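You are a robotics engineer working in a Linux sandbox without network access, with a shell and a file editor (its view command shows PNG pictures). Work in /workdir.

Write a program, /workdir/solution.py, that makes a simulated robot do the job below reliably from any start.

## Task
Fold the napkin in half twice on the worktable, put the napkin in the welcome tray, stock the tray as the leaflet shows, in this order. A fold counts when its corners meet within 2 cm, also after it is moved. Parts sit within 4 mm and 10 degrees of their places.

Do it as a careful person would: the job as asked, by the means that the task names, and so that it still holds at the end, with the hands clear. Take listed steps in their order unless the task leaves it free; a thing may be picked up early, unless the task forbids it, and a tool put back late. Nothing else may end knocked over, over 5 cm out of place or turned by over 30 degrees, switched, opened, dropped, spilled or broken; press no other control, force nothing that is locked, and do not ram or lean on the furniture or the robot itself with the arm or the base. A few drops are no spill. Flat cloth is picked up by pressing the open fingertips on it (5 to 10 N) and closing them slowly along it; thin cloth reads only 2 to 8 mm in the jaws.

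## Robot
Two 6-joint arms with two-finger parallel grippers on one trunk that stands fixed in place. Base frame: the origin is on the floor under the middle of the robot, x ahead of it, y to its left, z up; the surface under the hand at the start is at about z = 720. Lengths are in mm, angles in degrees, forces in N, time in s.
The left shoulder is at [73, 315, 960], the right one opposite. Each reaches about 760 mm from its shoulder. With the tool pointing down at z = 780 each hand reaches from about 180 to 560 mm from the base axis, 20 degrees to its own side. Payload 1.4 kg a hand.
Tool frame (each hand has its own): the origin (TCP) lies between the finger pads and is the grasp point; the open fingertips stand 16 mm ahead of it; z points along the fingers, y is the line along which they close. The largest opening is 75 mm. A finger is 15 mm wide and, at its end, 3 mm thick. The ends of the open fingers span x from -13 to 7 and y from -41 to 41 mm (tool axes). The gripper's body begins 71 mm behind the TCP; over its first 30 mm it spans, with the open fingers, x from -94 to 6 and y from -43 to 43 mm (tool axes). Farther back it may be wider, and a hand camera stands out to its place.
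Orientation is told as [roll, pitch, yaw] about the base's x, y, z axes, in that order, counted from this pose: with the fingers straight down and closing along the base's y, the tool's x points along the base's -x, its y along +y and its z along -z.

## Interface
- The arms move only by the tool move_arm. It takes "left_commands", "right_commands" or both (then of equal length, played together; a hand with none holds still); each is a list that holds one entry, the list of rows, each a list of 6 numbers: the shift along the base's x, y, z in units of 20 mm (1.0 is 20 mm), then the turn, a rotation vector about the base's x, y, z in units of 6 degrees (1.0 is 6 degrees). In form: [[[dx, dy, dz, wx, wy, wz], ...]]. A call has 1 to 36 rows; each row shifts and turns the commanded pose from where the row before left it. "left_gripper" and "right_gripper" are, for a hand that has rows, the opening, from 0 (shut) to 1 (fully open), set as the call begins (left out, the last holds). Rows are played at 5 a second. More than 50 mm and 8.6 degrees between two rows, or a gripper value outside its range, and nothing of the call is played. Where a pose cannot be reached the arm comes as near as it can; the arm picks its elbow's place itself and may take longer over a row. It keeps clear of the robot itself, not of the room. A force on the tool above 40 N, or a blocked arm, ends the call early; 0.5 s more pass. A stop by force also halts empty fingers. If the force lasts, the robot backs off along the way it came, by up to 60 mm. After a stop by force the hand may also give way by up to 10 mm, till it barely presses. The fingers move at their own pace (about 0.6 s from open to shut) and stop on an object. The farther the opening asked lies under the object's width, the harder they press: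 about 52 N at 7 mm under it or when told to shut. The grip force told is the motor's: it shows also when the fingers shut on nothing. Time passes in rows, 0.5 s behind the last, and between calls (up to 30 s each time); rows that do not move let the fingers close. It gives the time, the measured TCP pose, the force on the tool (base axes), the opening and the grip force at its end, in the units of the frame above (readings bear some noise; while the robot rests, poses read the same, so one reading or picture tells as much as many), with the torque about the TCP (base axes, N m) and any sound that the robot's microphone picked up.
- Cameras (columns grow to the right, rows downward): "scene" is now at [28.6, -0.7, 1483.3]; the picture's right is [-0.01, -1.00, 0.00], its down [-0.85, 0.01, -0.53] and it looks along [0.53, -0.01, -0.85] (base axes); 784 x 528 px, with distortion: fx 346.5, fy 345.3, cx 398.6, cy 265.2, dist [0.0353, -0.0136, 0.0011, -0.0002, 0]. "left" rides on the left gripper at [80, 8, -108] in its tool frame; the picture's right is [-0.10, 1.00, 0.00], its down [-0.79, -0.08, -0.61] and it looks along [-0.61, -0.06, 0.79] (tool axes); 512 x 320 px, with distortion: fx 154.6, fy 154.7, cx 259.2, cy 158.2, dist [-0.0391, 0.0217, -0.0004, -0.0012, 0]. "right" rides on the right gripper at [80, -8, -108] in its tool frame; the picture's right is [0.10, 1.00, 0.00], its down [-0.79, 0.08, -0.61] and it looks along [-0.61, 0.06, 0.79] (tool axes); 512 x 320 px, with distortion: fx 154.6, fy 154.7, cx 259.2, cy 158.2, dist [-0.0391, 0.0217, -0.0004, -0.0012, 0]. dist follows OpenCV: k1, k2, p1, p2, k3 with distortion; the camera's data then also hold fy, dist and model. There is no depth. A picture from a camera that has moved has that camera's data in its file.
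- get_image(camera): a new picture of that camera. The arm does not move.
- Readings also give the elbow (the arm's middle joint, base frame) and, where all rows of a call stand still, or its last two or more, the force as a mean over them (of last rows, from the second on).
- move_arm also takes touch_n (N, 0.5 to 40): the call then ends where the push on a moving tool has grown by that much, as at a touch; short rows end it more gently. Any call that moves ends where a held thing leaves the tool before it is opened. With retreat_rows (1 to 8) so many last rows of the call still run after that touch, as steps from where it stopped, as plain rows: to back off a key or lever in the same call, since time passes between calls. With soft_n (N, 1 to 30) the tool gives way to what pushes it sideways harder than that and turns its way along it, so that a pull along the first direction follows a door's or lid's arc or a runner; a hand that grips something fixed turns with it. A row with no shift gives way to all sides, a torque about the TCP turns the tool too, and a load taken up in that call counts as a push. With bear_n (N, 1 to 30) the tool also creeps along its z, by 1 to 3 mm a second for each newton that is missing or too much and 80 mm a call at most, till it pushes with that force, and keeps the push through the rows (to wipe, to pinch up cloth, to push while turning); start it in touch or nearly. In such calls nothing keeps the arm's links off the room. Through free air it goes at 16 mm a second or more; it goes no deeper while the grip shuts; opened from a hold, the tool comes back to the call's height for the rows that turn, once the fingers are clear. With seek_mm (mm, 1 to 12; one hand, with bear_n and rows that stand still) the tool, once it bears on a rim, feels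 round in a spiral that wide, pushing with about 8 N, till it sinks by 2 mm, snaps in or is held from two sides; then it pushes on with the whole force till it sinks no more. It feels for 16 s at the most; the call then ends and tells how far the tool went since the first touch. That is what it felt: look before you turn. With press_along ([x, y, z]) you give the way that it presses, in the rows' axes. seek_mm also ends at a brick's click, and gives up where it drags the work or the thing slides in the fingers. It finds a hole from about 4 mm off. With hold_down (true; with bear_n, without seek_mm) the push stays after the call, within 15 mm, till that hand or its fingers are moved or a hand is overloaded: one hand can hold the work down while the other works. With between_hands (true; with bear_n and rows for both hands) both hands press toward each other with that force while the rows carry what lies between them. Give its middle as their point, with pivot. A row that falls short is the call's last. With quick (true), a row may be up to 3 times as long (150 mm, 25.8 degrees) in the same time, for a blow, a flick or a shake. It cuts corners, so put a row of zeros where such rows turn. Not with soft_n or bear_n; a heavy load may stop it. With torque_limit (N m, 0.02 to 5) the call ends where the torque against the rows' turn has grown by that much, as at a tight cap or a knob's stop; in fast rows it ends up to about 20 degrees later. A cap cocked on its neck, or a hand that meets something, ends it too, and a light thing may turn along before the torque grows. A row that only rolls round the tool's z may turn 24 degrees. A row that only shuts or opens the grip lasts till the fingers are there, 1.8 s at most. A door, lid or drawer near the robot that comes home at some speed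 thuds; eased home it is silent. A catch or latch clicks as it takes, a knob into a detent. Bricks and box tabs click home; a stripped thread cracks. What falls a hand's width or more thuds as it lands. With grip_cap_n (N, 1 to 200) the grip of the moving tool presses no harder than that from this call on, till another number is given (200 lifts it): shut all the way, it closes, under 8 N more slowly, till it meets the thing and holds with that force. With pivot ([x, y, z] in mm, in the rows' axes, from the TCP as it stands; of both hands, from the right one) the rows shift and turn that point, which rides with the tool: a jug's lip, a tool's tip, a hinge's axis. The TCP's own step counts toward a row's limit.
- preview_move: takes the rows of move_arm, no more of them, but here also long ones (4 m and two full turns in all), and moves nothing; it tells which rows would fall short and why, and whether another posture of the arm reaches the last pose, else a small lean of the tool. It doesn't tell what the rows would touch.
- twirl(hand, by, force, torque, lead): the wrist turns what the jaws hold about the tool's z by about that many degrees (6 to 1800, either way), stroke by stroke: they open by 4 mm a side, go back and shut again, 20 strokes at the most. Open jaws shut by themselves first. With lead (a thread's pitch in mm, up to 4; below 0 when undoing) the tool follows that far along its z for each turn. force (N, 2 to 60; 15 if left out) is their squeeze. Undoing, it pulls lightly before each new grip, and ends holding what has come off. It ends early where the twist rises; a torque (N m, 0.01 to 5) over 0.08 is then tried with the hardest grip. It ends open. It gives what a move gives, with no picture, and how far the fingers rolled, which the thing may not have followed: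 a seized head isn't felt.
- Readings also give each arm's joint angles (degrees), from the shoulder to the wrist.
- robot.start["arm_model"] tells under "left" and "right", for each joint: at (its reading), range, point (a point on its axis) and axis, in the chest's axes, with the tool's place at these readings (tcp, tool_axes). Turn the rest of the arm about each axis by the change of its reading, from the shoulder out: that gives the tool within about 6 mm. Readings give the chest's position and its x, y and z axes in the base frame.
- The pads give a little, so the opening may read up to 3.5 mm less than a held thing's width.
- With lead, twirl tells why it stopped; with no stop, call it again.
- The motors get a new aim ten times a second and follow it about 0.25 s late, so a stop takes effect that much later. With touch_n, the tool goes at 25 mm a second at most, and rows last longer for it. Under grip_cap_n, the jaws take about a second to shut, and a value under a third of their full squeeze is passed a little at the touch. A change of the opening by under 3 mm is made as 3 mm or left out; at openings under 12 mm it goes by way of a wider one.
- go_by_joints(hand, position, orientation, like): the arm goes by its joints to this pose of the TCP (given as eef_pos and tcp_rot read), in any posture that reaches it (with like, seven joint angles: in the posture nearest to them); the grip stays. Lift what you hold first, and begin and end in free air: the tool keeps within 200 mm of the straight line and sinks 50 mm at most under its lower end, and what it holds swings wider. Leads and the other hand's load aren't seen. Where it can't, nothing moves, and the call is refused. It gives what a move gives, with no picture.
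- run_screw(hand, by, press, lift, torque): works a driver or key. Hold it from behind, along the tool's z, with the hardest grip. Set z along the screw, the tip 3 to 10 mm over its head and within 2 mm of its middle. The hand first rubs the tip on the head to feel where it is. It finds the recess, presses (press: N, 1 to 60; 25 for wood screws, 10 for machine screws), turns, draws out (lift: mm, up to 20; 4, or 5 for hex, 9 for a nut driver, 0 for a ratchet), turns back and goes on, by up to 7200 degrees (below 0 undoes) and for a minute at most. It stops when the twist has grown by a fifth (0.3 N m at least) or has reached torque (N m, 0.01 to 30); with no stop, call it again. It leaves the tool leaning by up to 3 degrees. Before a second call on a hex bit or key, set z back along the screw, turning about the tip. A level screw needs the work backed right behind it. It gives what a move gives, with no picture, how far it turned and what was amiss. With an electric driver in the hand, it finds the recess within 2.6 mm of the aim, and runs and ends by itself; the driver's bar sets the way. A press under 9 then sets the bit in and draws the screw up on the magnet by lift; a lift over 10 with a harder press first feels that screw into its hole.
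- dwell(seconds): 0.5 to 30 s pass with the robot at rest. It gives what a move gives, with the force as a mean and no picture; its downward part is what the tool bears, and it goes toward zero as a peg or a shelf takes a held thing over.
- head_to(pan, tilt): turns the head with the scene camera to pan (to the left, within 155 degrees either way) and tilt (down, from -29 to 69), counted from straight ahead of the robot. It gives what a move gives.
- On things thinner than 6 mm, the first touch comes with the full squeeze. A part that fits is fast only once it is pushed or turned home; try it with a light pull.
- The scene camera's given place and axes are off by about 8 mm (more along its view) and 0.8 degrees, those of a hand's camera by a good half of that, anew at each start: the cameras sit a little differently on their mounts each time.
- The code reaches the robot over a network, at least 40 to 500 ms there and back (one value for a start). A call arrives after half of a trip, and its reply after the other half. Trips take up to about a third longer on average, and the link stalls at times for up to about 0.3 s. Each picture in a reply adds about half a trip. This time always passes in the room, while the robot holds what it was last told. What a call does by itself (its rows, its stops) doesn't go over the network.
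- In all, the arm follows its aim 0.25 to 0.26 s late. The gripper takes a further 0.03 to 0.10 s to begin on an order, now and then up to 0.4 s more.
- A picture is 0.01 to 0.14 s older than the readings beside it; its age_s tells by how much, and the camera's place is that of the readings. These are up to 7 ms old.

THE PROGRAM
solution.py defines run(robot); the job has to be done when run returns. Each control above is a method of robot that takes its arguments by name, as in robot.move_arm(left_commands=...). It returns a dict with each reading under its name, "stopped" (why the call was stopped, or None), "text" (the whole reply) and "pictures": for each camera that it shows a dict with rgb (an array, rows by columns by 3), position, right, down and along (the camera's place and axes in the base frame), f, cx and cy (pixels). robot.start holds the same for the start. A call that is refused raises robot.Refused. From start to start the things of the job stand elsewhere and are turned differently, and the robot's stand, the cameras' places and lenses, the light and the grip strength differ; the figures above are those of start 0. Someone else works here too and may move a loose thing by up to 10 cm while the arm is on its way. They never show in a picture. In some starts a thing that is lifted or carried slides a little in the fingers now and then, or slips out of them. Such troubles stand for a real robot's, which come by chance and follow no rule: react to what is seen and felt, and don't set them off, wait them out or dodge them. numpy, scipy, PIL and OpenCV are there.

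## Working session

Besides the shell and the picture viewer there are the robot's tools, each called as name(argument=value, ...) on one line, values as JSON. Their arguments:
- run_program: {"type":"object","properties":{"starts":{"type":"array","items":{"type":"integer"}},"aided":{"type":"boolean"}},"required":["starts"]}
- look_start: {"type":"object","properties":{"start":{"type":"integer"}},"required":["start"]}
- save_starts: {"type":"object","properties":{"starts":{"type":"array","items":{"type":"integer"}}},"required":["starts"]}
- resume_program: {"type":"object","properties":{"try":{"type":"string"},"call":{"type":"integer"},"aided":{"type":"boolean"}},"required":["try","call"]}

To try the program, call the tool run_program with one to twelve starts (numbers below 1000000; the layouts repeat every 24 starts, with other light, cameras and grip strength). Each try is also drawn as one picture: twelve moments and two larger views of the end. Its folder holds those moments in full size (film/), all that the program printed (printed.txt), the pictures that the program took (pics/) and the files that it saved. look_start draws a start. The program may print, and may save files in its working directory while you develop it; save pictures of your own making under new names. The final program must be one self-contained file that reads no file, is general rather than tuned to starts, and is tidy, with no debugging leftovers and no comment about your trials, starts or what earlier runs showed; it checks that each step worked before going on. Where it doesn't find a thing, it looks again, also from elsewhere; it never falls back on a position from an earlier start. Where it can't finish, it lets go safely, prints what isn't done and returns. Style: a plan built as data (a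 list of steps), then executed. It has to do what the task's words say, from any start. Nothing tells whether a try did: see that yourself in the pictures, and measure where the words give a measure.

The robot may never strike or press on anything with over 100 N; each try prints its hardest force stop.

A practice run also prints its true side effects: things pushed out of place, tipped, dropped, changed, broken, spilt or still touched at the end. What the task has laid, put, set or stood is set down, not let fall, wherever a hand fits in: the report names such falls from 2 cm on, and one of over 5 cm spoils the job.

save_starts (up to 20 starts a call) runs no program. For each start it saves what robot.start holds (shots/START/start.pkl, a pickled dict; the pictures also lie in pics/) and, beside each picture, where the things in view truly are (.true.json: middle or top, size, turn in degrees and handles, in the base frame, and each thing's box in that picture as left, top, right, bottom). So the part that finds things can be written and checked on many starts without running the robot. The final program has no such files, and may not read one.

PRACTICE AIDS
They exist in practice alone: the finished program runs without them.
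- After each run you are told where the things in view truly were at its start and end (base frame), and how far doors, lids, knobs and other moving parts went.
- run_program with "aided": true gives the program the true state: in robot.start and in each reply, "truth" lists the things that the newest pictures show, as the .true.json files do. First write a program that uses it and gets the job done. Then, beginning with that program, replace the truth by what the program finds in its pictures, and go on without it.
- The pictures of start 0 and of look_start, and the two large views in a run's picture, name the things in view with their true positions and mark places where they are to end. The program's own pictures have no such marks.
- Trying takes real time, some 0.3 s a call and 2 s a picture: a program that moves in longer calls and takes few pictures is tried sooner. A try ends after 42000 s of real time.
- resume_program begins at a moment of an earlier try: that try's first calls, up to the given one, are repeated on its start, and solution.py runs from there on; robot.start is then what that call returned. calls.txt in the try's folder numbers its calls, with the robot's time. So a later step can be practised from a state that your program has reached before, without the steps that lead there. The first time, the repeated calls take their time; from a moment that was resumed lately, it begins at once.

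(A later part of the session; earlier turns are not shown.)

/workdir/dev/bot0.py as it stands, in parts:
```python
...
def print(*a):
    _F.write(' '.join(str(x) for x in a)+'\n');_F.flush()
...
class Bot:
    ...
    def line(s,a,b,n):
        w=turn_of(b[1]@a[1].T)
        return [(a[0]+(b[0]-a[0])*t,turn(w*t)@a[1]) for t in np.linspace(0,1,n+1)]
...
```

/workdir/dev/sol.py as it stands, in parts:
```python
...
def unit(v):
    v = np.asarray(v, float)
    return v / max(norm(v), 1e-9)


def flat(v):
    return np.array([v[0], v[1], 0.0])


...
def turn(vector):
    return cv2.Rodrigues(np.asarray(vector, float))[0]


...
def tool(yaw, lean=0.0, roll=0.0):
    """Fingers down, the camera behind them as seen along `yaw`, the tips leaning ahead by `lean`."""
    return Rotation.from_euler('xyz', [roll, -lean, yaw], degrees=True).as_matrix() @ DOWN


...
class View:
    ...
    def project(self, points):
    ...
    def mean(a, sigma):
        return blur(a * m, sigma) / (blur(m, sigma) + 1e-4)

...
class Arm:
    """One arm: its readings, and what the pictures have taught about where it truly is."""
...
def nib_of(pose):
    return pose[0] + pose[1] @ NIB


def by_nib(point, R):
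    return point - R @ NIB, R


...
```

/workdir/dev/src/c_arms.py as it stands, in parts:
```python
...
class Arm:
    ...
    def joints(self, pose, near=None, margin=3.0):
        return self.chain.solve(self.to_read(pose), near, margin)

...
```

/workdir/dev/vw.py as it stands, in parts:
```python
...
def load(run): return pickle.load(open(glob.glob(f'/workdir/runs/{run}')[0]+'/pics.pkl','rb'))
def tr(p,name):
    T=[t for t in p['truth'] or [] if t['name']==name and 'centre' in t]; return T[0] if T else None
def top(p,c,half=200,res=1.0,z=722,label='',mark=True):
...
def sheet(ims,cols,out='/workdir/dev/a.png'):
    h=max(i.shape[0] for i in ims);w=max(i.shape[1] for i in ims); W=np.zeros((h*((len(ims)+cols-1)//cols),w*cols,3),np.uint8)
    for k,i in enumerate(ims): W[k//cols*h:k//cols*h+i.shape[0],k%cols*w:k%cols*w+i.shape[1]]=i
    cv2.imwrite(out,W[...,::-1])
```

```bash
cd /workdir; cat dev/hs.py dev/vw.py dev/t10.py dev/mont.py dev/build.py solution.py; grep -h -E "VARIANT|RESULT|hang|down|TROUBLE" runs/013_start{45,93,69}/log.txt | cut -c1-260
```

```text
"""dev harness: logging wrappers round the built module"""
import sys,pickle,time,os,traceback
sys.path.insert(0,'/workdir/dev')
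import sol
from sol import *
np.set_printoptions(precision=1,suppress=True,linewidth=200)
_F=None; STATE=dict(n=0,t=0,truth=None,t0=time.time(),pics=[])
def log(*a):
    global _F
    if _F is None: _F=open('log.txt','w')
    _F.write(f"[{STATE['n']} {STATE['t']:.0f}s {time.time()-STATE['t0']:.0f}r] "+' '.join(str(x) for x in a)+'\n');_F.flush()
_call=Body.call
def call(self,control,**k):
    r=_call(self,control,**k); STATE['n']+=1; STATE['t']=r.get('time_s',STATE['t'])
    if r.get('truth') is not None: STATE['truth']=r['truth']
    if control!='preview_move':
      for l in r['text'].split('\n'):
        if any(w in l for w in('reach','sound','touch','left the','slip','heard')): log('   !',l[:160])
    if r['stopped']: log('   stopped',r['stopped'])
    return r
Body.call=call
def truth(name):
    T=[t for t in STATE['truth'] or [] if t['name']==name and 'centre' in t]
    return T[0] if T else None
def ypl(R):
    a=Rotation.from_matrix(R@DOWN.T).as_euler('xyz',degrees=True); return np.array([a[2],-a[1],a[0]])
def keep(view,tag,**k):
    STATE['pics'].append(dict(n=STATE['n'],view=view,tag=tag,truth=STATE['truth'],**k))
_look=Body.look
def look(self,arm,*a,**k):
    v=_look(self,arm,*a,**k); fit,w,g,sp=self.last_fit
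    log(f'  look {arm.name} fit {fit:.2f} innov',w.p-g.p,np.degrees(turn_of(w.R@g.R.T)),'resid',w.p-v.p,'at',arm.pose[0],ypl(arm.pose[1]),'mount',arm.mount,f'{arm.tip_match:.2f}')
    keep(v,arm.name,pose=arm.pose,read=arm.read,opening=arm.opening,fit=fit,raw=w)
    return v
Body.look=look
def dump(): pickle.dump(STATE['pics'],open('pics.pkl','wb'))
def guarded(f):
    def run(robot):
        if 'arm_model' not in robot.start:
            pass
        try: f(robot)
        except Exception: log(traceback.format_exc()); print('EXC',traceback.format_exc()[-300:])
        finally: dump()
    return run

def setup(robot):
    """aided dev start: park, level, map in the true frame"""
    b=Body(robot)
    b.play({a:a.along_joints(a.joints(park(a))) for a in b.arms}); b.call('head_to',pan=0,tilt=58)
    head,mid=level_on_table(b.picture('scene'))
    off=flat(mid-[t for t in STATE['truth'] if t['name']=='worktable'][0]['top'][:2]); log('map off',off)
    head=head.moved(-off); M=TableMap(mid-off[:2])
    t=truth('welcome tray'); d=(M.points-t['centre'])@turn(np.radians(t['yaw'])*Z)
    cov=(abs(d[...,0])<140)&(abs(d[...,1])<200); M.add(head,cov)
    return b,head,M,cov
def park(a): return np.array([150,a.side*555,1000.]),tool(a.side*70,10)
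def startno(): return int(os.getcwd().split('start')[-1])

def tsolids():
    out=[]
    for t in STATE['all']:
        if 'centre' in t and 'size' in t and t['name']!='napkin':
            R=turn(np.radians(t['yaw'])*Z); h=np.array(t['size'])/2; c=np.array(t['centre'])
            if t.get('tilt',0)>45: h=np.array([h[2],h[2],h[0]])
            if 'leaflet' in t['name']: out.append(Solid(c+[50,0,0],R,h-[0,50,0])); continue
            out.append(Solid(c,R,h))
    return out
def aided(cls,robot):
    class W(cls):
        def solids(s): return furniture(s.table)+tsolids() if s.table else []
    globals()['W']=W; W.__qualname__='W'; W.__module__='hs'
    w=W(robot); w.park(); w.body.call('head_to',pan=0,tilt=58)
    head,mid=level_on_table(w.body.picture('scene')); STATE['all']=STATE['truth']
    off=flat(mid-[t for t in STATE['truth'] if t['name']=='worktable'][0]['top'][:2]); log('map off',off)
    w.head=head.moved(-off); w.table=M=TableMap(mid-off[:2])
    t=truth('welcome tray'); d=(M.points-t['centre'])@turn(np.radians(t['yaw'])*Z)
    w.covered=(abs(d[...,0])<122)&(abs(d[...,1])<186); M.add(w.head,w.covered)
    w.N=N=np.array(truth('napkin')['centre'])
    for d,z,yaw in [((-90,135),900,25),((-40,135),890,-10),((-100,125),800,-20)]:
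        w.travel({a:w.leaned(a,at_height(N+[d[0],a.side*d[1],0],z),tool(-a.side*yaw)) for a in w.arms})
        for a in w.arms: w.look(a)
    return w
def save(w,name):
    r=w.body.robot; w.body.robot=None; pickle.dump((w.__dict__,STATE['all']),open(name+'.pkl','wb')); w.body.robot=r; log('SAVED',name,'after call',STATE['n'])
def resumed(cls,robot,path):
    class W(cls):
        def solids(s): return furniture(s.table)+tsolids() if s.table else []
    w=W.__new__(W); w.__dict__,STATE['all']=pickle.load(open(path,'rb')); w.body.robot=robot; return w
def nap(tag=''):
    t=truth('napkin')
    if t: log('NAP',tag,t['top_z'],t['lies_open'],np.array(t['own_corners']).astype(int).tolist())
    return t
if hasattr(sol,'Worker'):
    _ov=Worker.overview
    def ov(s):
        v=_ov(s); keep(v,'scene'); nap(); return v
    Worker.overview=ov
    _gr=Body.grip
    def gr(s,o,*a,**k):
        r=_gr(s,o,*a,**k); log('  grip',*[f'{x.name} {x.opening} {x.squeeze}N nib {nib_of(x.pose)} {ypl(x.pose[1])} F {x.force}' for x in o]); return r
    Body.grip=gr
import sys,pickle,glob; sys.path.insert(0,'/workdir/dev')
from sol import *
def load(run): return pickle.load(open(glob.glob(f'/workdir/runs/{run}')[0]+'/pics.pkl','rb'))
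def tr(p,name):
    T=[t for t in p['truth'] or [] if t['name']==name and 'centre' in t]; return T[0] if T else None
def top(p,c,half=200,res=1.0,z=722,label='',mark=True):
    s=np.arange(half,-half,-res); x,y=np.meshgrid(c[0]+s,c[1]+s,indexing='ij'); v=p['view']
    P=np.stack([x,y,np.full(x.shape,z)],-1); uv=v.project(P)
    im=cv2.remap(v.rgb,uv[...,0].astype('f4'),uv[...,1].astype('f4'),cv2.INTER_CUBIC)
    t=tr(p,'napkin')
    if t and mark:
        for i,k in enumerate(t['own_corners']):
            k=v.p+(np.array(k)-v.p)*(z-v.p[2])/(k[2]-v.p[2]); q=(int((c[1]+half-k[1])/res),int((c[0]+half-k[0])/res))
            cv2.circle(im,q,3,(0,0,255),-1); cv2.putText(im,str(i),(q[0]+5,q[1]),0,.5,(0,0,255),1)
    cv2.putText(im,label,(3,14),0,.5,(0,90,0),2); return im
def sheet(ims,cols,out='/workdir/dev/a.png'):
    h=max(i.shape[0] for i in ims);w=max(i.shape[1] for i in ims); W=np.zeros((h*((len(ims)+cols-1)//cols),w*cols,3),np.uint8)
    for k,i in enumerate(ims): W[k//cols*h:k//cols*h+i.shape[0],k%cols*w:k%cols*w+i.shape[1]]=i
    cv2.imwrite(out,W[...,::-1])
from vw import *
ims=[];cols=int(sys.argv[2]) if len(sys.argv)>2 else 6
for r in sorted(glob.glob(f'/workdir/runs/{sys.argv[1]}_*')):
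    P=[p for p in load(r.split('/')[-1]) if p['tag']=='scene']; row=[]
    c=np.array([t for t in P[0]['truth'] if t['name']=='worktable'][0]['top'][:2])+[-220,45]
    for p in P[-cols:]:
        res=1.6;H=220; im=top(p,c,H,res,label=r.split('start')[-1]+' '+str(p['n']))
        px=lambda k:(int((c[1]+H-k[1])/res),int((c[0]+H-k[0])/res))
        for g in p.get('poses') or []:
            n=nib_of(g); cv2.line(im,px(n+30*g[1][:,1]),px(n-30*g[1][:,1]),(0,160,0),2)
        row.append(im)
    ims+=row+[row[0]*0]*(cols-len(row))
sheet(ims,cols)
import sys,glob
from PIL import Image,ImageDraw
def mont(files,out,cols=3,scale=1.0,crop=None):
    ims=[Image.open(f).convert('RGB') for f in files]
    if crop: ims=[i.crop(crop) for i in ims]
    w=int(min(i.width for i in ims)*scale);h=int(min(i.height for i in ims)*scale)
    W=Image.new('RGB',(w*cols,h*((len(ims)+cols-1)//cols)))
    for k,(i,f) in enumerate(zip(ims,files)):
        i=i.resize((w,h),Image.LANCZOS);ImageDraw.Draw(i).text((3,3),f.split('/')[-1][:-4],fill=(0,255,0))
        W.paste(i,((k%cols)*w,(k//cols)*h))
    W.save(out)
if __name__=='__main__':
    cols=int(sys.argv[1]);scale=float(sys.argv[2]);a=sys.argv[3:];crop=None
    if ',' in a[0]: crop=tuple(map(int,a[0].split(',')));a=a[1:]
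    mont(a,'/workdir/dev/a.png',cols,scale,crop)
import glob,sys
src='\n\n'.join(open(f).read() for f in sorted(glob.glob('/workdir/dev/src/*.py')))
open('/workdir/dev/sol.py','w').write(src)
if 'final' in sys.argv: open('/workdir/solution.py','w').write(src)
import sys; sys.path.insert(0,'/workdir/dev')
from hs import *
VAR=[('hem',0,9,40),('hem',12,9,40),('hem',20,9,30),('hem',8,14,60),('perp',10,0,45),('perp',18,0,45),('diag',0,0,50),('hem',22,6,45)]
@guarded
def run(robot):
    w=aided(NapkinWork,robot); k=(startno()//24)*3; ids=[]
    def hook(tag):
        if not ids: return
        w.overview(); oc=np.array(truth('napkin')['own_corners'])
        log('  ',tag,*[f'{a.name[0]} open {a.opening} corner-nib {(oc[i]-nib_of(a.pose)).round()}' for a,i in zip(w.arms,ids)],'span',round(norm(nib_of(w.left.pose)-nib_of(w.right.pose))))
        STATE['pics'][-1]['tag']=tag
    sol.HOOK=hook
    for i in range(9):
        c=w.see_cloth(); STATE['pics'][-1]['cloth']=c; t=truth('napkin'); oc=np.array(t['own_corners'])
        if ids: log('RESULT',v,'open',t['lies_open'],'width',round(norm(oc[ids[0]]-oc[ids[1]])),'sides',[round(norm(oc[a]-oc[(2*a-b)%4])) for a,b in (ids,ids[::-1])],'z',oc[ids,2])
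        place=w.free_place((290,290),np.array([w.table.low[0]+175,c.middle[1]*.5,720]))
        far=sorted(np.argsort(-oc[:,0])[:2],key=lambda i:-oc[i,1]); ids=[]; op=55; poses=None
        if abs(far[0]-far[1])!=2 and norm(oc[far[0]]-oc[far[1]])>272 and oc[far,2].max()<732 and oc[far[0],1]-oc[far[1],1]>230:
            v=VAR[k%len(VAR)]; k+=1; ids=far; op=v[3]; at=[]
            for a,b in (far,far[::-1]):
                e=unit(flat(oc[b]-oc[a])); n=np.cross(e,Z); n*=-np.sign(n[0]); d=unit(e+n); p=at_height(oc[a],720)
                at.append({'hem':(p+v[1]*e+v[2]*n,bearing(n)),'perp':(p+v[1]*d,bearing(d)),'diag':(p+v[1]*d,bearing(d)+90)}[v[0]])
            poses=w.pinch_both(*at,op); log('VARIANT',v)
        else: poses=w.choose_grips(c)
        log('grips',poses and [(nib_of(p).round(),ypl(p[1])) for p in poses.values()])
        STATE['pics'][-1]['poses']=poses and list(poses.values())
        if i==8: break
        try: w.hang_and_lay(poses,place,op)
        except Trouble as e:
            log('TROUBLE',e,[a.opening for a in w.arms],gap_between(*[a.shape(a.q,a.opening) for a in w.arms]),np.degrees([a.q for a in w.arms])); ids=[]; w.let_go(w.arms)
[25 57s 128r] TROUBLE a hand fell short of its way [1.3, 2.2] 43.73869316437971 [[19.4 34.5 40.1 69.2 89.1 -9.9]
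[47 117s 305r] VARIANT ('hem', 8, 14, 60)
[57 143s 385r]    hang l open 2.2 corner-nib [ 9. -9. 13.] r open 1.1 corner-nib [-7. -4.  1.] span 254
[59 150s 418r]    down l open 2.2 corner-nib [13. -7.  8.] r open 1.1 corner-nib [-8. -4.  4.] span 247
[64 161s 444r] RESULT ('hem', 8, 14, 60) open 0.92 width 269 sides [284, 285] z [740. 713.]
[64 161s 444r] VARIANT ('perp', 10, 0, 45)
[76 186s 505r]    hang l open 1.1 corner-nib [-3. -2. 16.] r open 1.1 corner-nib [-2. -1. 12.] span 262
[78 193s 533r]    down l open 1.1 corner-nib [ 2. -1. 15.] r open 1.1 corner-nib [ 2. -0. 10.] span 256
[83 203s 552r] RESULT ('perp', 10, 0, 45) open 0.98 width 287 sides [294, 287] z [718. 737.]
[83 203s 553r] VARIANT ('perp', 18, 0, 45)
[94 227s 610r]    hang l open 1.8 corner-nib [ 2. -5.  5.] r open 1.1 corner-nib [-2.  0. 18.] span 252
[96 234s 636r]    down l open 1.5 corner-nib [ 4. -2.  2.] r open 1.1 corner-nib [ 4.  4. 13.] span 245
[101 244s 658r] RESULT ('perp', 18, 0, 45) open 0.87 width 260 sides [220, 239] z [737. 740.]
[101 244s 658r] VARIANT ('diag', 0, 0, 50)
[113 270s 717r]    hang l open 1.5 corner-nib [ 2. -4.  1.] r open 1.5 corner-nib [-4. -2.  8.] span 274
[115 277s 743r]    down l open 1.5 corner-nib [-0.  1. -0.] r open 1.3 corner-nib [-0. -2.  9.] span 266
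[120 288s 765r] RESULT ('diag', 0, 0, 50) open 0.8 width 280 sides [184, 213] z [722. 731.]
[120 288s 765r] VARIANT ('hem', 22, 6, 45)
[132 318s 860r]    hang l open 2.4 corner-nib [10. -9.  6.] r open 1.8 corner-nib [10. -4. 17.] span 233
[134 324s 902r]    down l open 2.4 corner-nib [ 9. -6.  1.] r open 1.8 corner-nib [15. -2.  5.] span 222
[139 340s 939r] RESULT ('hem', 22, 6, 45) open 0.59 width 236 sides [124, 133] z [721. 722.]
[139 340s 939r] VARIANT ('hem', 0, 9, 40)
[152 365s 1001r]    hang l open 1.5 corner-nib [ 4. -9. 22.] r open 1.5 corner-nib [18.  1. 13.] span 272
[154 372s 1024r]    down l open 1.5 corner-nib [12. -6. 15.] r open 1.5 corner-nib [23. 18. 10.] span 260
[159 382s 1045r] RESULT ('hem', 0, 9, 40) open 0.69 width 278 sides [172, 171] z [733. 737.]
[24 52s 115r] TROUBLE the right hand cannot reach [500.  44. 760.] [0.8, 2.7] 24.597953237612046 [[ 12.6  55.2  81.2  42.9  88.3  44.5]
[67 150s 425r] VARIANT ('hem', 12, 9, 40)
[79 172s 489r]    hang l open 2.0 corner-nib [ 6. -7.  7.] r open 1.6 corner-nib [-1.  4. 10.] span 249
[81 178s 517r]    down l open 2.0 corner-nib [ 8. -4.  2.] r open 1.6 corner-nib [2. 3. 7.] span 237
[86 188s 538r] RESULT ('hem', 12, 9, 40) open 0.73 width 272 sides [149, 163] z [724. 735.]
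[86 188s 538r] VARIANT ('hem', 20, 9, 30)
[97 213s 635r]    hang l open 1.6 corner-nib [12. 12. -1.] r open 2.0 corner-nib [11. -4. 17.] span 259
[99 220s 674r]    down l open 1.6 corner-nib [12. 17.  2.] r open 2.0 corner-nib [16. -3.  9.] span 246
[104 230s 697r] RESULT ('hem', 20, 9, 30) open 0.6 width 281 sides [126, 160] z [722. 721.]
[104 230s 697r] VARIANT ('hem', 8, 14, 60)
[115 252s 761r]    hang l open 2.0 corner-nib [ 9. -9.  9.] r open 2.0 corner-nib [11. 11. 13.] span 247
[117 258s 789r]    down l open 2.0 corner-nib [11. -6.  1.] r open 2.0 corner-nib [14.  9.  3.] span 233
[122 268s 805r] RESULT ('hem', 8, 14, 60) open 0.74 width 250 sides [169, 179] z [723. 723.]
[122 268s 805r] VARIANT ('perp', 10, 0, 45)
[134 289s 869r]    hang l open 1.6 corner-nib [ 35. -18.  -3.] r open 1.6 corner-nib [16. -4.  6.] span 270
[136 296s 897r]    down l open 1.6 corner-nib [29. 13. -2.] r open 1.6 corner-nib [ 6. -7.  1.] span 259
[141 310s 924r] RESULT ('perp', 10, 0, 45) open 0.79 width 279 sides [171, 207] z [723. 724.]
[141 310s 924r] VARIANT ('perp', 18, 0, 45)
[151 336s 984r]    hang l open 1.6 corner-nib [ 3. -6.  5.] r open 2.3 corner-nib [1. 6. 3.] span 241
[153 342s 1006r]    down l open 1.6 corner-nib [ 3. -1.  1.] r open 2.3 corner-nib [1. 1. 2.] span 225
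[158 352s 1022r] RESULT ('perp', 18, 0, 45) open 0.8 width 241 sides [207, 204] z [738. 750.]
[158 352s 1022r] VARIANT ('diag', 0, 0, 50)
[19 38s 52r] TROUBLE the right hand cannot reach [484.  42. 748.] [55.0, 55.0] 34.72097245934356 [[ 11.5  46.1  78.   55.8  88.   50.9]
[48 108s 249r] TROUBLE a hand fell short of its way [55.4, 55.3] 26.874759529189376 [[ 28.   18.4 107.8  54.1  87.7  20. ]
[55 129s 269r] TROUBLE stopped in row 16 (left hand): the arm was blocked (arm near the other arm); the commanded pose is now the measured one [55.4, 55.3] 52.62880448776849 [[ 27.1  17.8 103.9  58.9  87.5  18.1]
[62 150s 289r] TROUBLE stopped in row 17 (left hand): the arm was blocked (arm near the other arm); the commanded pose is now the measured one [55.4, 55.3] 37.46154854148173 [[ 28.2  18.3 104.8  58.   87.4  20.9]
[69 171s 308r] TROUBLE stopped in row 17 (left hand): the arm was blocked (arm near the other arm); the commanded pose is now the measured one [55.4, 55.3] 39.93827152197588 [[ 28.2  18.2 105.6  57.2  87.4  22.4]
[76 192s 327r] TROUBLE a hand fell short of its way [55.4, 55.3] 23.126318597235866 [[ 28.8  18.  105.3  57.   87.5  18.5]
[83 213s 350r] TROUBLE a hand fell short of its way [55.4, 55.3] 29.991237799236195 [[ 28.9  18.2 106.1  56.4  87.7  20.6]
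```

```bash
cd /workdir/dev; cat > t11.py <<'E'
from vw import *
ims=[]
for r in sys.argv[2:]:
    P=[p for p in load(r) if p['tag']=='scene']
    c=np.array([t for t in P[0]['truth'] if t['name']=='worktable'][0]['top'][:2])+[-220,45]
    for p in P:
        res=1.3;H=210; im=top(p,c,H,res,label=r.split('start')[-1]+' '+str(p['n']))
        px=lambda k:(int((c[1]+H-k[1])/res),int((c[0]+H-k[0])/res))
        for g in p.get('poses') or []:
            n=nib_of(g); cv2.line(im,px(n+30*g[1][:,1]),px(n-30*g[1][:,1]),(0,160,0),2)
        ims.append(im)
sheet(ims,int(sys.argv[1]))
E
python t11.py 5 013_start45 013_start93
```

```text
(no output)
```

View /workdir/dev/a.png

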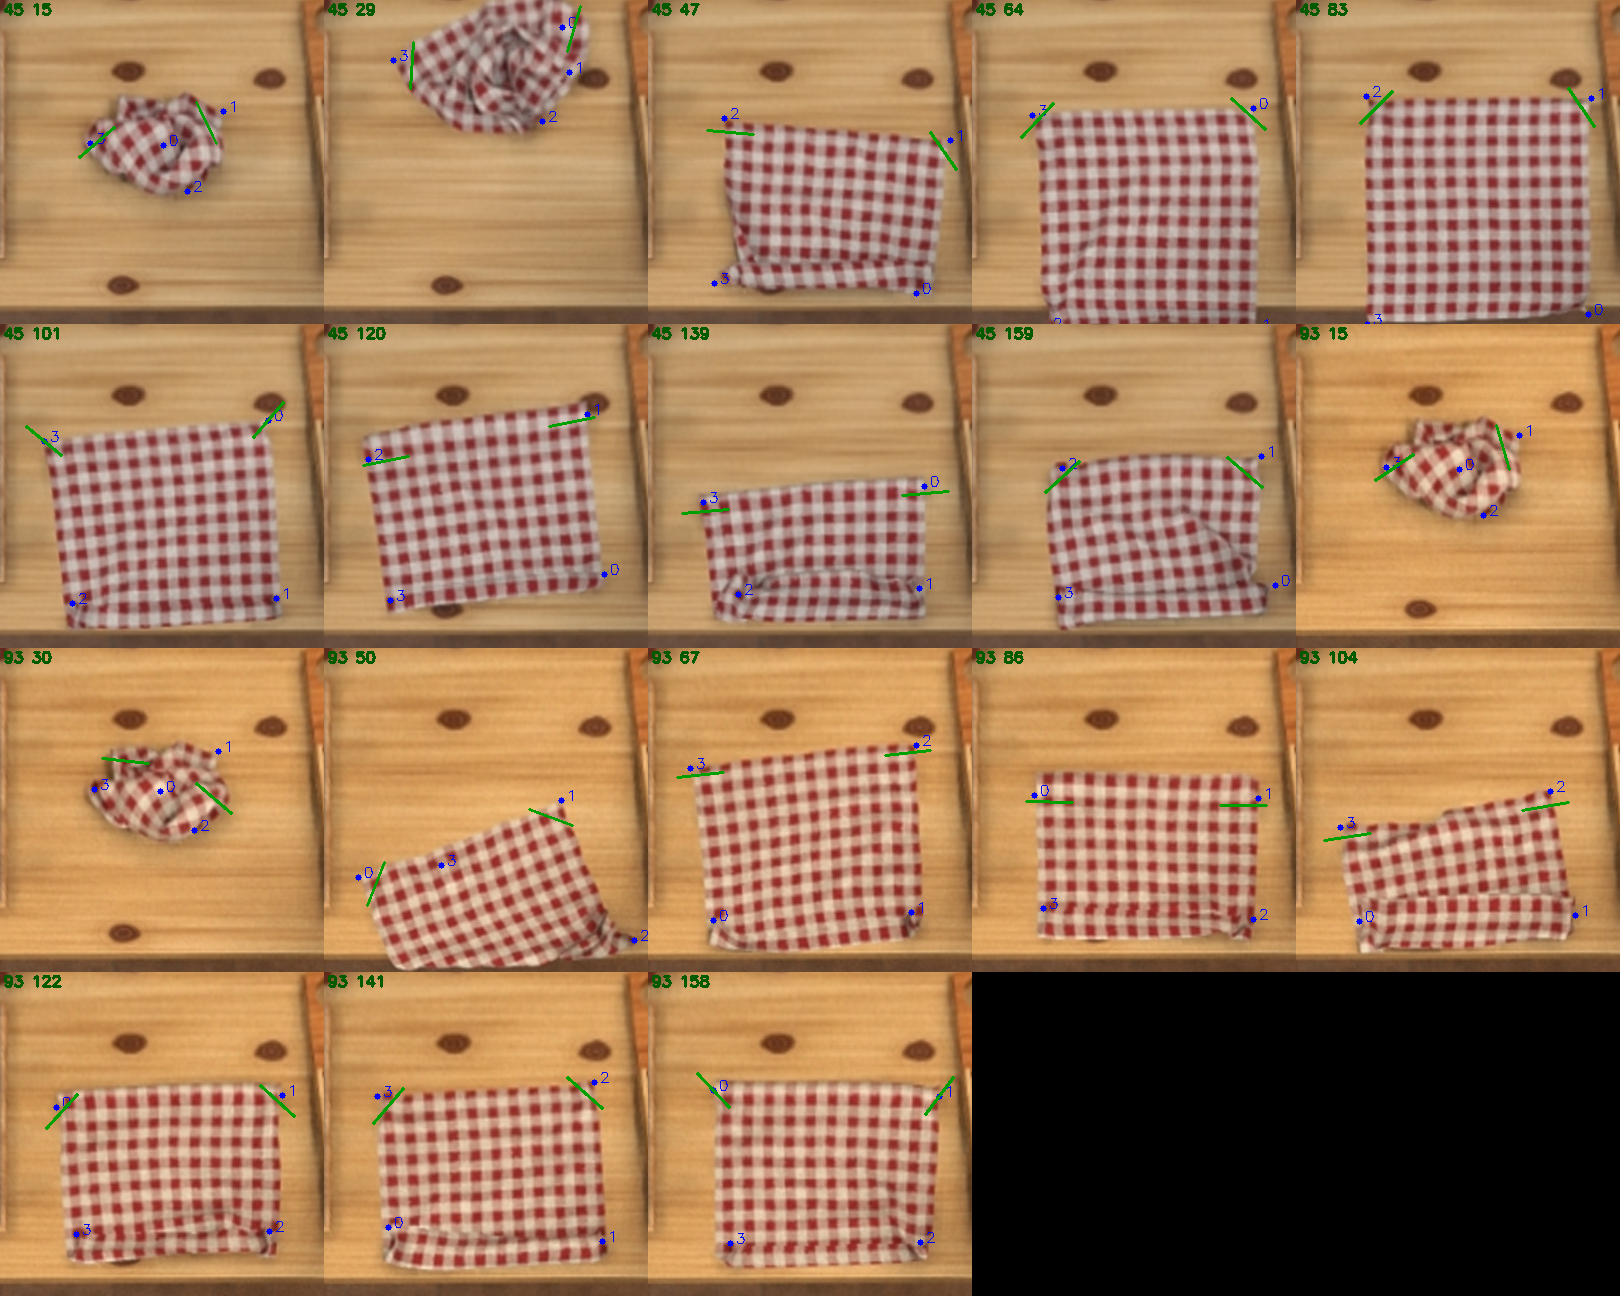

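```bash
cd /workdir/dev; cat > t12.py <<'E'
from vw import *
ims=[]
P=[p for p in load(sys.argv[1]) if p['tag'] in('hang','down')]
for p in P[:int(sys.argv[2])]:
    t=tr(p,'napkin'); v=p['view']; uv=v.project(np.array(t['own_corners'],float)); c=uv.mean(0).astype(int)
    im=np.pad(v.rgb,((200,200),(200,200),(0,0)))[c[1]+200-95:c[1]+200+95,c[0]+200-130:c[0]+200+130]
    im=cv2.resize(im,None,fx=2,fy=2,interpolation=cv2.INTER_CUBIC); cv2.putText(im,f"{p['n']} {p['tag']}",(3,14),0,.5,(0,90,0),2); ims.append(im)
sheet(ims,int(sys.argv[3]))
E
python t12.py 013_start45 9 3; grep -E "grip |grips|NAP" ../runs/013_start45/log.txt | sed -n 10,40p | cut -c1-230
```

```text
[47 117s 305r] grips [(array([478., 193., 720.]), array([-5.1, -0. ,  0. ])), (array([454., -84., 720.]), array([-55.1,  45. ,  -0. ]))]
[53 135s 350r]   grip left 2.2 7.9N nib [479.6 187.3 717.7] [-5.   0.6 -0.9] F [-4.6  0.6  9.8] right 1.3 53.5N nib [457.2 -82.9 718.9] [-55.   47.1   0.7] F [-4.1 -2.1  7.7]
[57 143s 385r] NAP  1072.0 0.11 [[485, -63, 798], [514, -61, 1060], [531, 187, 1070], [493, 217, 801]]
[59 150s 418r] NAP  749.0 0.83 [[509, -66, 721], [270, -58, 727], [291, 186, 730], [505, 221, 721]]
[60 152s 427r]   grip left 30.4 0.1N nib [278.1 195.4 721.6] [-30.   -0.4  -1. ] F [-0.2  0.1  1.7] right 30.1 0.0N nib [278.3 -51.6 722.8] [30.4  0.5  1. ] F [-0.1 -0.5 -0.3]
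[64 161s 444r] NAP  740.0 0.92 [[509, -66, 721], [224, -71, 713], [218, 197, 740], [500, 222, 721]]
[64 161s 444r] grips [(array([493., 215., 720.]), array([46.8, -0. ,  0. ])), (array([502., -59., 720.]), array([-43.2,  -0. ,   0. ]))]
[72 178s 471r]   grip left 1.1 54.1N nib [507.  206.7 718. ] [45.9  0.8 -3.3] F [-1.5  0.9  7. ] right 1.1 53.9N nib [503.6 -58.1 716.7] [-42.6  -0.2   0.5] F [4.5 0.6 9.4]
[76 186s 505r] NAP  1076.0 0.11 [[521, -66, 1074], [501, -80, 791], [490, 210, 791], [520, 195, 1076]]
[78 193s 533r] NAP  741.0 0.9 [[279, -61, 733], [523, -84, 721], [523, 208, 724], [281, 194, 741]]
[79 194s 539r]   grip left 29.9 0.2N nib [278.5 195.1 726. ] [-29.9   0.2  -1.1] F [-0.2 -0.3  2.8] right 29.9 0.0N nib [277.3 -60.7 723.2] [29.8 -0.4  1.2] F [ 2.2  2.7 -1.9]
[83 203s 552r] NAP  737.0 0.98 [[237, -78, 737], [523, -84, 721], [523, 208, 724], [229, 208, 718]]
[83 203s 553r] grips [(array([510., 195., 720.]), array([45., -0.,  0.])), (array([510., -71., 720.]), array([-55.,  10.,   0.]))]
[90 219s 580r]   grip left 1.8 51.2N nib [519.6 188.1 717.4] [44.3  0.3 -2.9] F [-2.6  0.5  8.6] right 1.1 54.6N nib [522.9 -57.  717.4] [-55.    9.5   3.7] F [-3.3 -1.2  5.2]
[94 227s 610r] NAP  1079.0 0.15 [[492, -70, 801], [522, -58, 1079], [529, 188, 1066], [510, 217, 795]]
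[96 234s 636r] NAP  743.0 0.86 [[525, -49, 722], [288, -49, 739], [286, 190, 727], [498, 243, 721]]
[97 236s 645r]   grip left 29.7 0.1N nib [281.2 196.2 724.7] [-29.5  -0.3  -0.3] F [-0.2  0.2  1.6] right 29.9 0.0N nib [283.7 -50.5 725.3] [29.9  1.5  1.7] F [0.1 0.3 0.9]
[101 244s 658r] NAP  743.0 0.87 [[525, -49, 722], [287, -58, 740], [282, 202, 737], [498, 243, 721]]
[101 244s 658r] grips [(array([498., 243., 720.]), array([-39.7,  -0. ,   0. ])), (array([525., -49., 720.]), array([50.3, 10. ,  0. ]))]
[108 261s 688r]   grip left 1.5 54.0N nib [501.1 236.4 719.3] [-39.9   0.6   0.2] F [-7.   0.7  7.8] right 1.5 54.3N nib [525.4 -35.  719. ] [50.5 12.1  1.2] F [-5.8 -1.7  8.4]
[113 270s 717r] NAP  1073.0 0.09 [[532, -70, 1065], [526, -68, 779], [498, 206, 786], [536, 202, 1061]]
[115 277s 743r] NAP  735.0 0.8 [[313, -61, 729], [539, -42, 721], [474, 243, 722], [289, 207, 723]]
[116 279s 751r]   grip left 29.5 0.0N nib [289.4 206.1 722.9] [-30.2  -0.1  -0.9] F [-0.2  0.6  2. ] right 30.1 0.0N nib [311.2 -61.8 719.6] [29.6  0.3 -0.1] F [ 3.  -0.5  7.1]
[120 288s 764r] NAP  735.0 0.8 [[321, -64, 731], [533, -43, 721], [473, 242, 723], [291, 214, 722]]
[120 288s 765r] grips [(array([472., 219., 720.]), array([11.9, -0. ,  0. ])), (array([523., -23., 720.]), array([11.9, 15. ,  0. ]))]
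[128 310s 824r]   grip left 2.4 8.3N nib [472.1 213.6 718. ] [11.5  0.  -1.2] F [-3.4  1.  10.2] right 1.8 53.8N nib [529.2  -9.4 716.4] [12.5 17.3  1.5] F [2.4 2.3 6.6]
[132 318s 860r] NAP  1087.0 0.2 [[499, -62, 851], [545, -51, 1075], [539, 176, 1060], [502, 220, 870]]
[134 324s 902r] NAP  750.0 0.58 [[440, -62, 721], [311, -42, 729], [301, 177, 723], [422, 226, 730]]
[135 331s 928r]   grip left 30.4 0.1N nib [290.  187.4 721.3] [-29.8  -0.2  -0.3] F [ 0.8 -0.2  2.1] right 29.7 0.0N nib [295.7 -38.  723.5] [29.5  0.8  1.2] F [-0.3 -0.9  0.5]
[139 340s 939r] NAP  747.0 0.59 [[439, -60, 721], [306, -53, 722], [299, 183, 721], [415, 226, 729]]
[139 340s 939r] grips [(array([406., 225., 720.]), array([ 4.8, -0. ,  0. ])), (array([430., -61., 720.]), array([ 4.8, -0. ,  0. ]))]
```

View /workdir/dev/a.png

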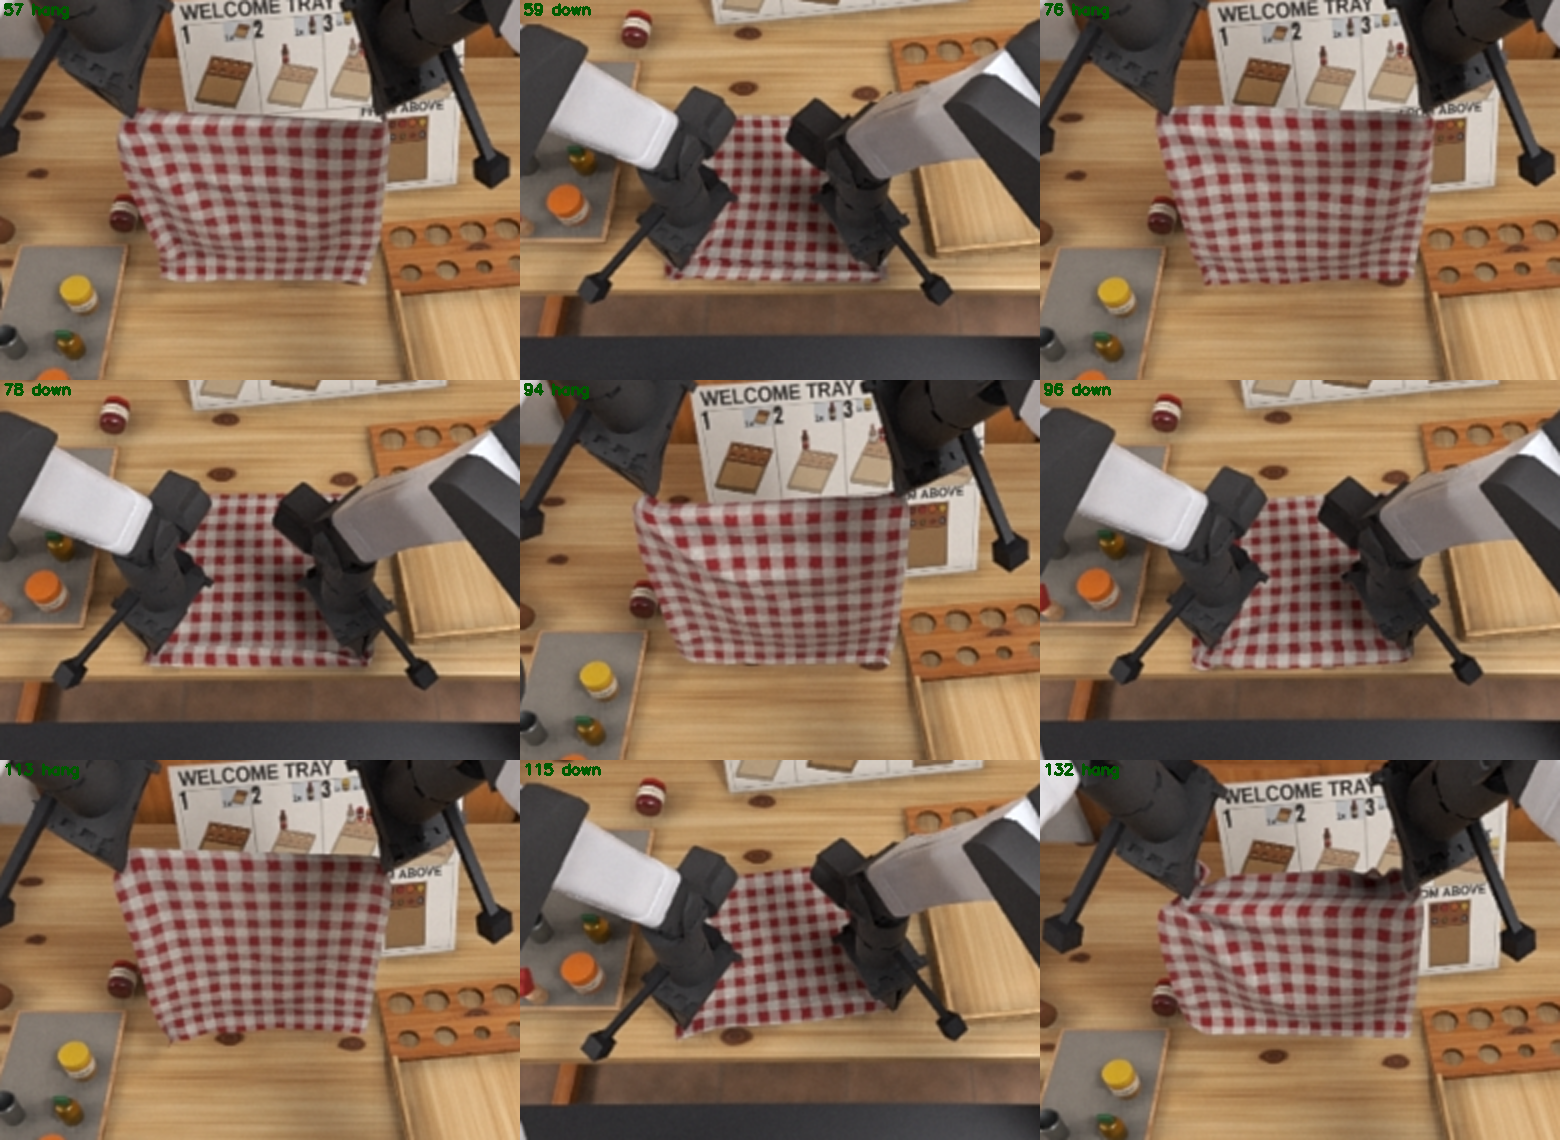

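```bash
cd /workdir/dev
cat > t13.py <<'E'
from vw import *
st=pickle.load(open('/workdir/shots/0/start.pkl','rb')); a=Arm('left',st)
print(np.degrees(a.chain.low).round(),np.degrees(a.chain.high).round())
for z in (1060,1000,900):
  for x in (170,200,250,300,600,700):
    row=[]
    for y in (240,140,20):
        p=np.array([x,y,z],float); axis=np.cross(unit(flat(p)-a.chain.base),Z); ok=[]
        for lean in range(-60,61,10):
            if a.joints(by_nib(p,turn(np.radians(lean)*axis)@tool(-40)),margin=8) is not None: ok.append(lean)
        row.append(f'{ok[0]:4d}..{ok[-1]:3d}' if ok else '    none ')
    print(z,x,*row)
E
python t13.py; grep -h "stopped\|!" ../runs/013_start69/log.txt ../runs/013_start45/log.txt | head -8
```

```text
[-148.  -88.    2.  -88.    2. -118.] [173. 118. 175.  88. 178. 118.]
1060 170   40.. 50   30.. 60   20.. 60
1060 200   30.. 60   30.. 60   20.. 60
1060 250   30.. 60   20.. 60   20.. 60
1060 300   20.. 60   20.. 60   30.. 60
1060 600   40.. 60   50.. 60   60.. 60
1060 700   60.. 60   60.. 60     none 
1000 170   20.. 50   10.. 60   10.. 60
1000 200   10.. 60   10.. 60   10.. 60
1000 250   10.. 60   10.. 60   10.. 60
1000 300   10.. 60   10.. 60   10.. 60
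1000 600   30.. 60   40.. 60   50.. 60
1000 700   50.. 60   60.. 60     none 
900 170  -30.. 40  -20.. 50  -10.. 60
900 200  -30.. 40  -20.. 50  -10.. 60
900 250  -20.. 50  -20.. 50  -10.. 60
900 300  -20.. 50  -10.. 60    0.. 60
900 600   20.. 60   30.. 60   40.. 60
900 700   50.. 60   50.. 60   60.. 60
[48 108s 249r]    ! right hand out of reach, approached as far as the arm can: row 16 (row 16: the arm would meet the other arm; short by 10.0 mm and 2.0 degrees)
[55 129s 269r]    ! left hand out of reach, approached as far as the arm can: row 16 (row 16: the arm would meet the other arm; short by 7.0 mm and 0.0 degrees)
[55 129s 269r]    ! right hand out of reach, approached as far as the arm can: row 16 (row 16: the arm would meet the other arm; short by 12.0 mm and 3.0 degrees)
[55 129s 269r]    stopped stopped in row 16 (left hand): the arm was blocked (arm near the other arm); the commanded pose is now the measured one
[55 129s 269r] TROUBLE stopped in row 16 (left hand): the arm was blocked (arm near the other arm); the commanded pose is now the measured one [55.4, 55.3] 52.62880448776849 [[ 27.1  17.8 103.9  58.9  87.5  18.1]
[62 150s 289r]    ! left hand out of reach, approached as far as the arm can: row 16 (row 16: the arm would meet the other arm; short by 8.0 mm and 0.0 degrees)
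[62 150s 289r]    ! right hand out of reach, approached as far as the arm can: row 16 (row 16: the arm would meet the other arm; short by 11.0 mm and 3.0 degrees)
[62 150s 289r]    stopped stopped in row 17 (left hand): the arm was blocked (arm near the other arm); the commanded pose is now the measured one
```

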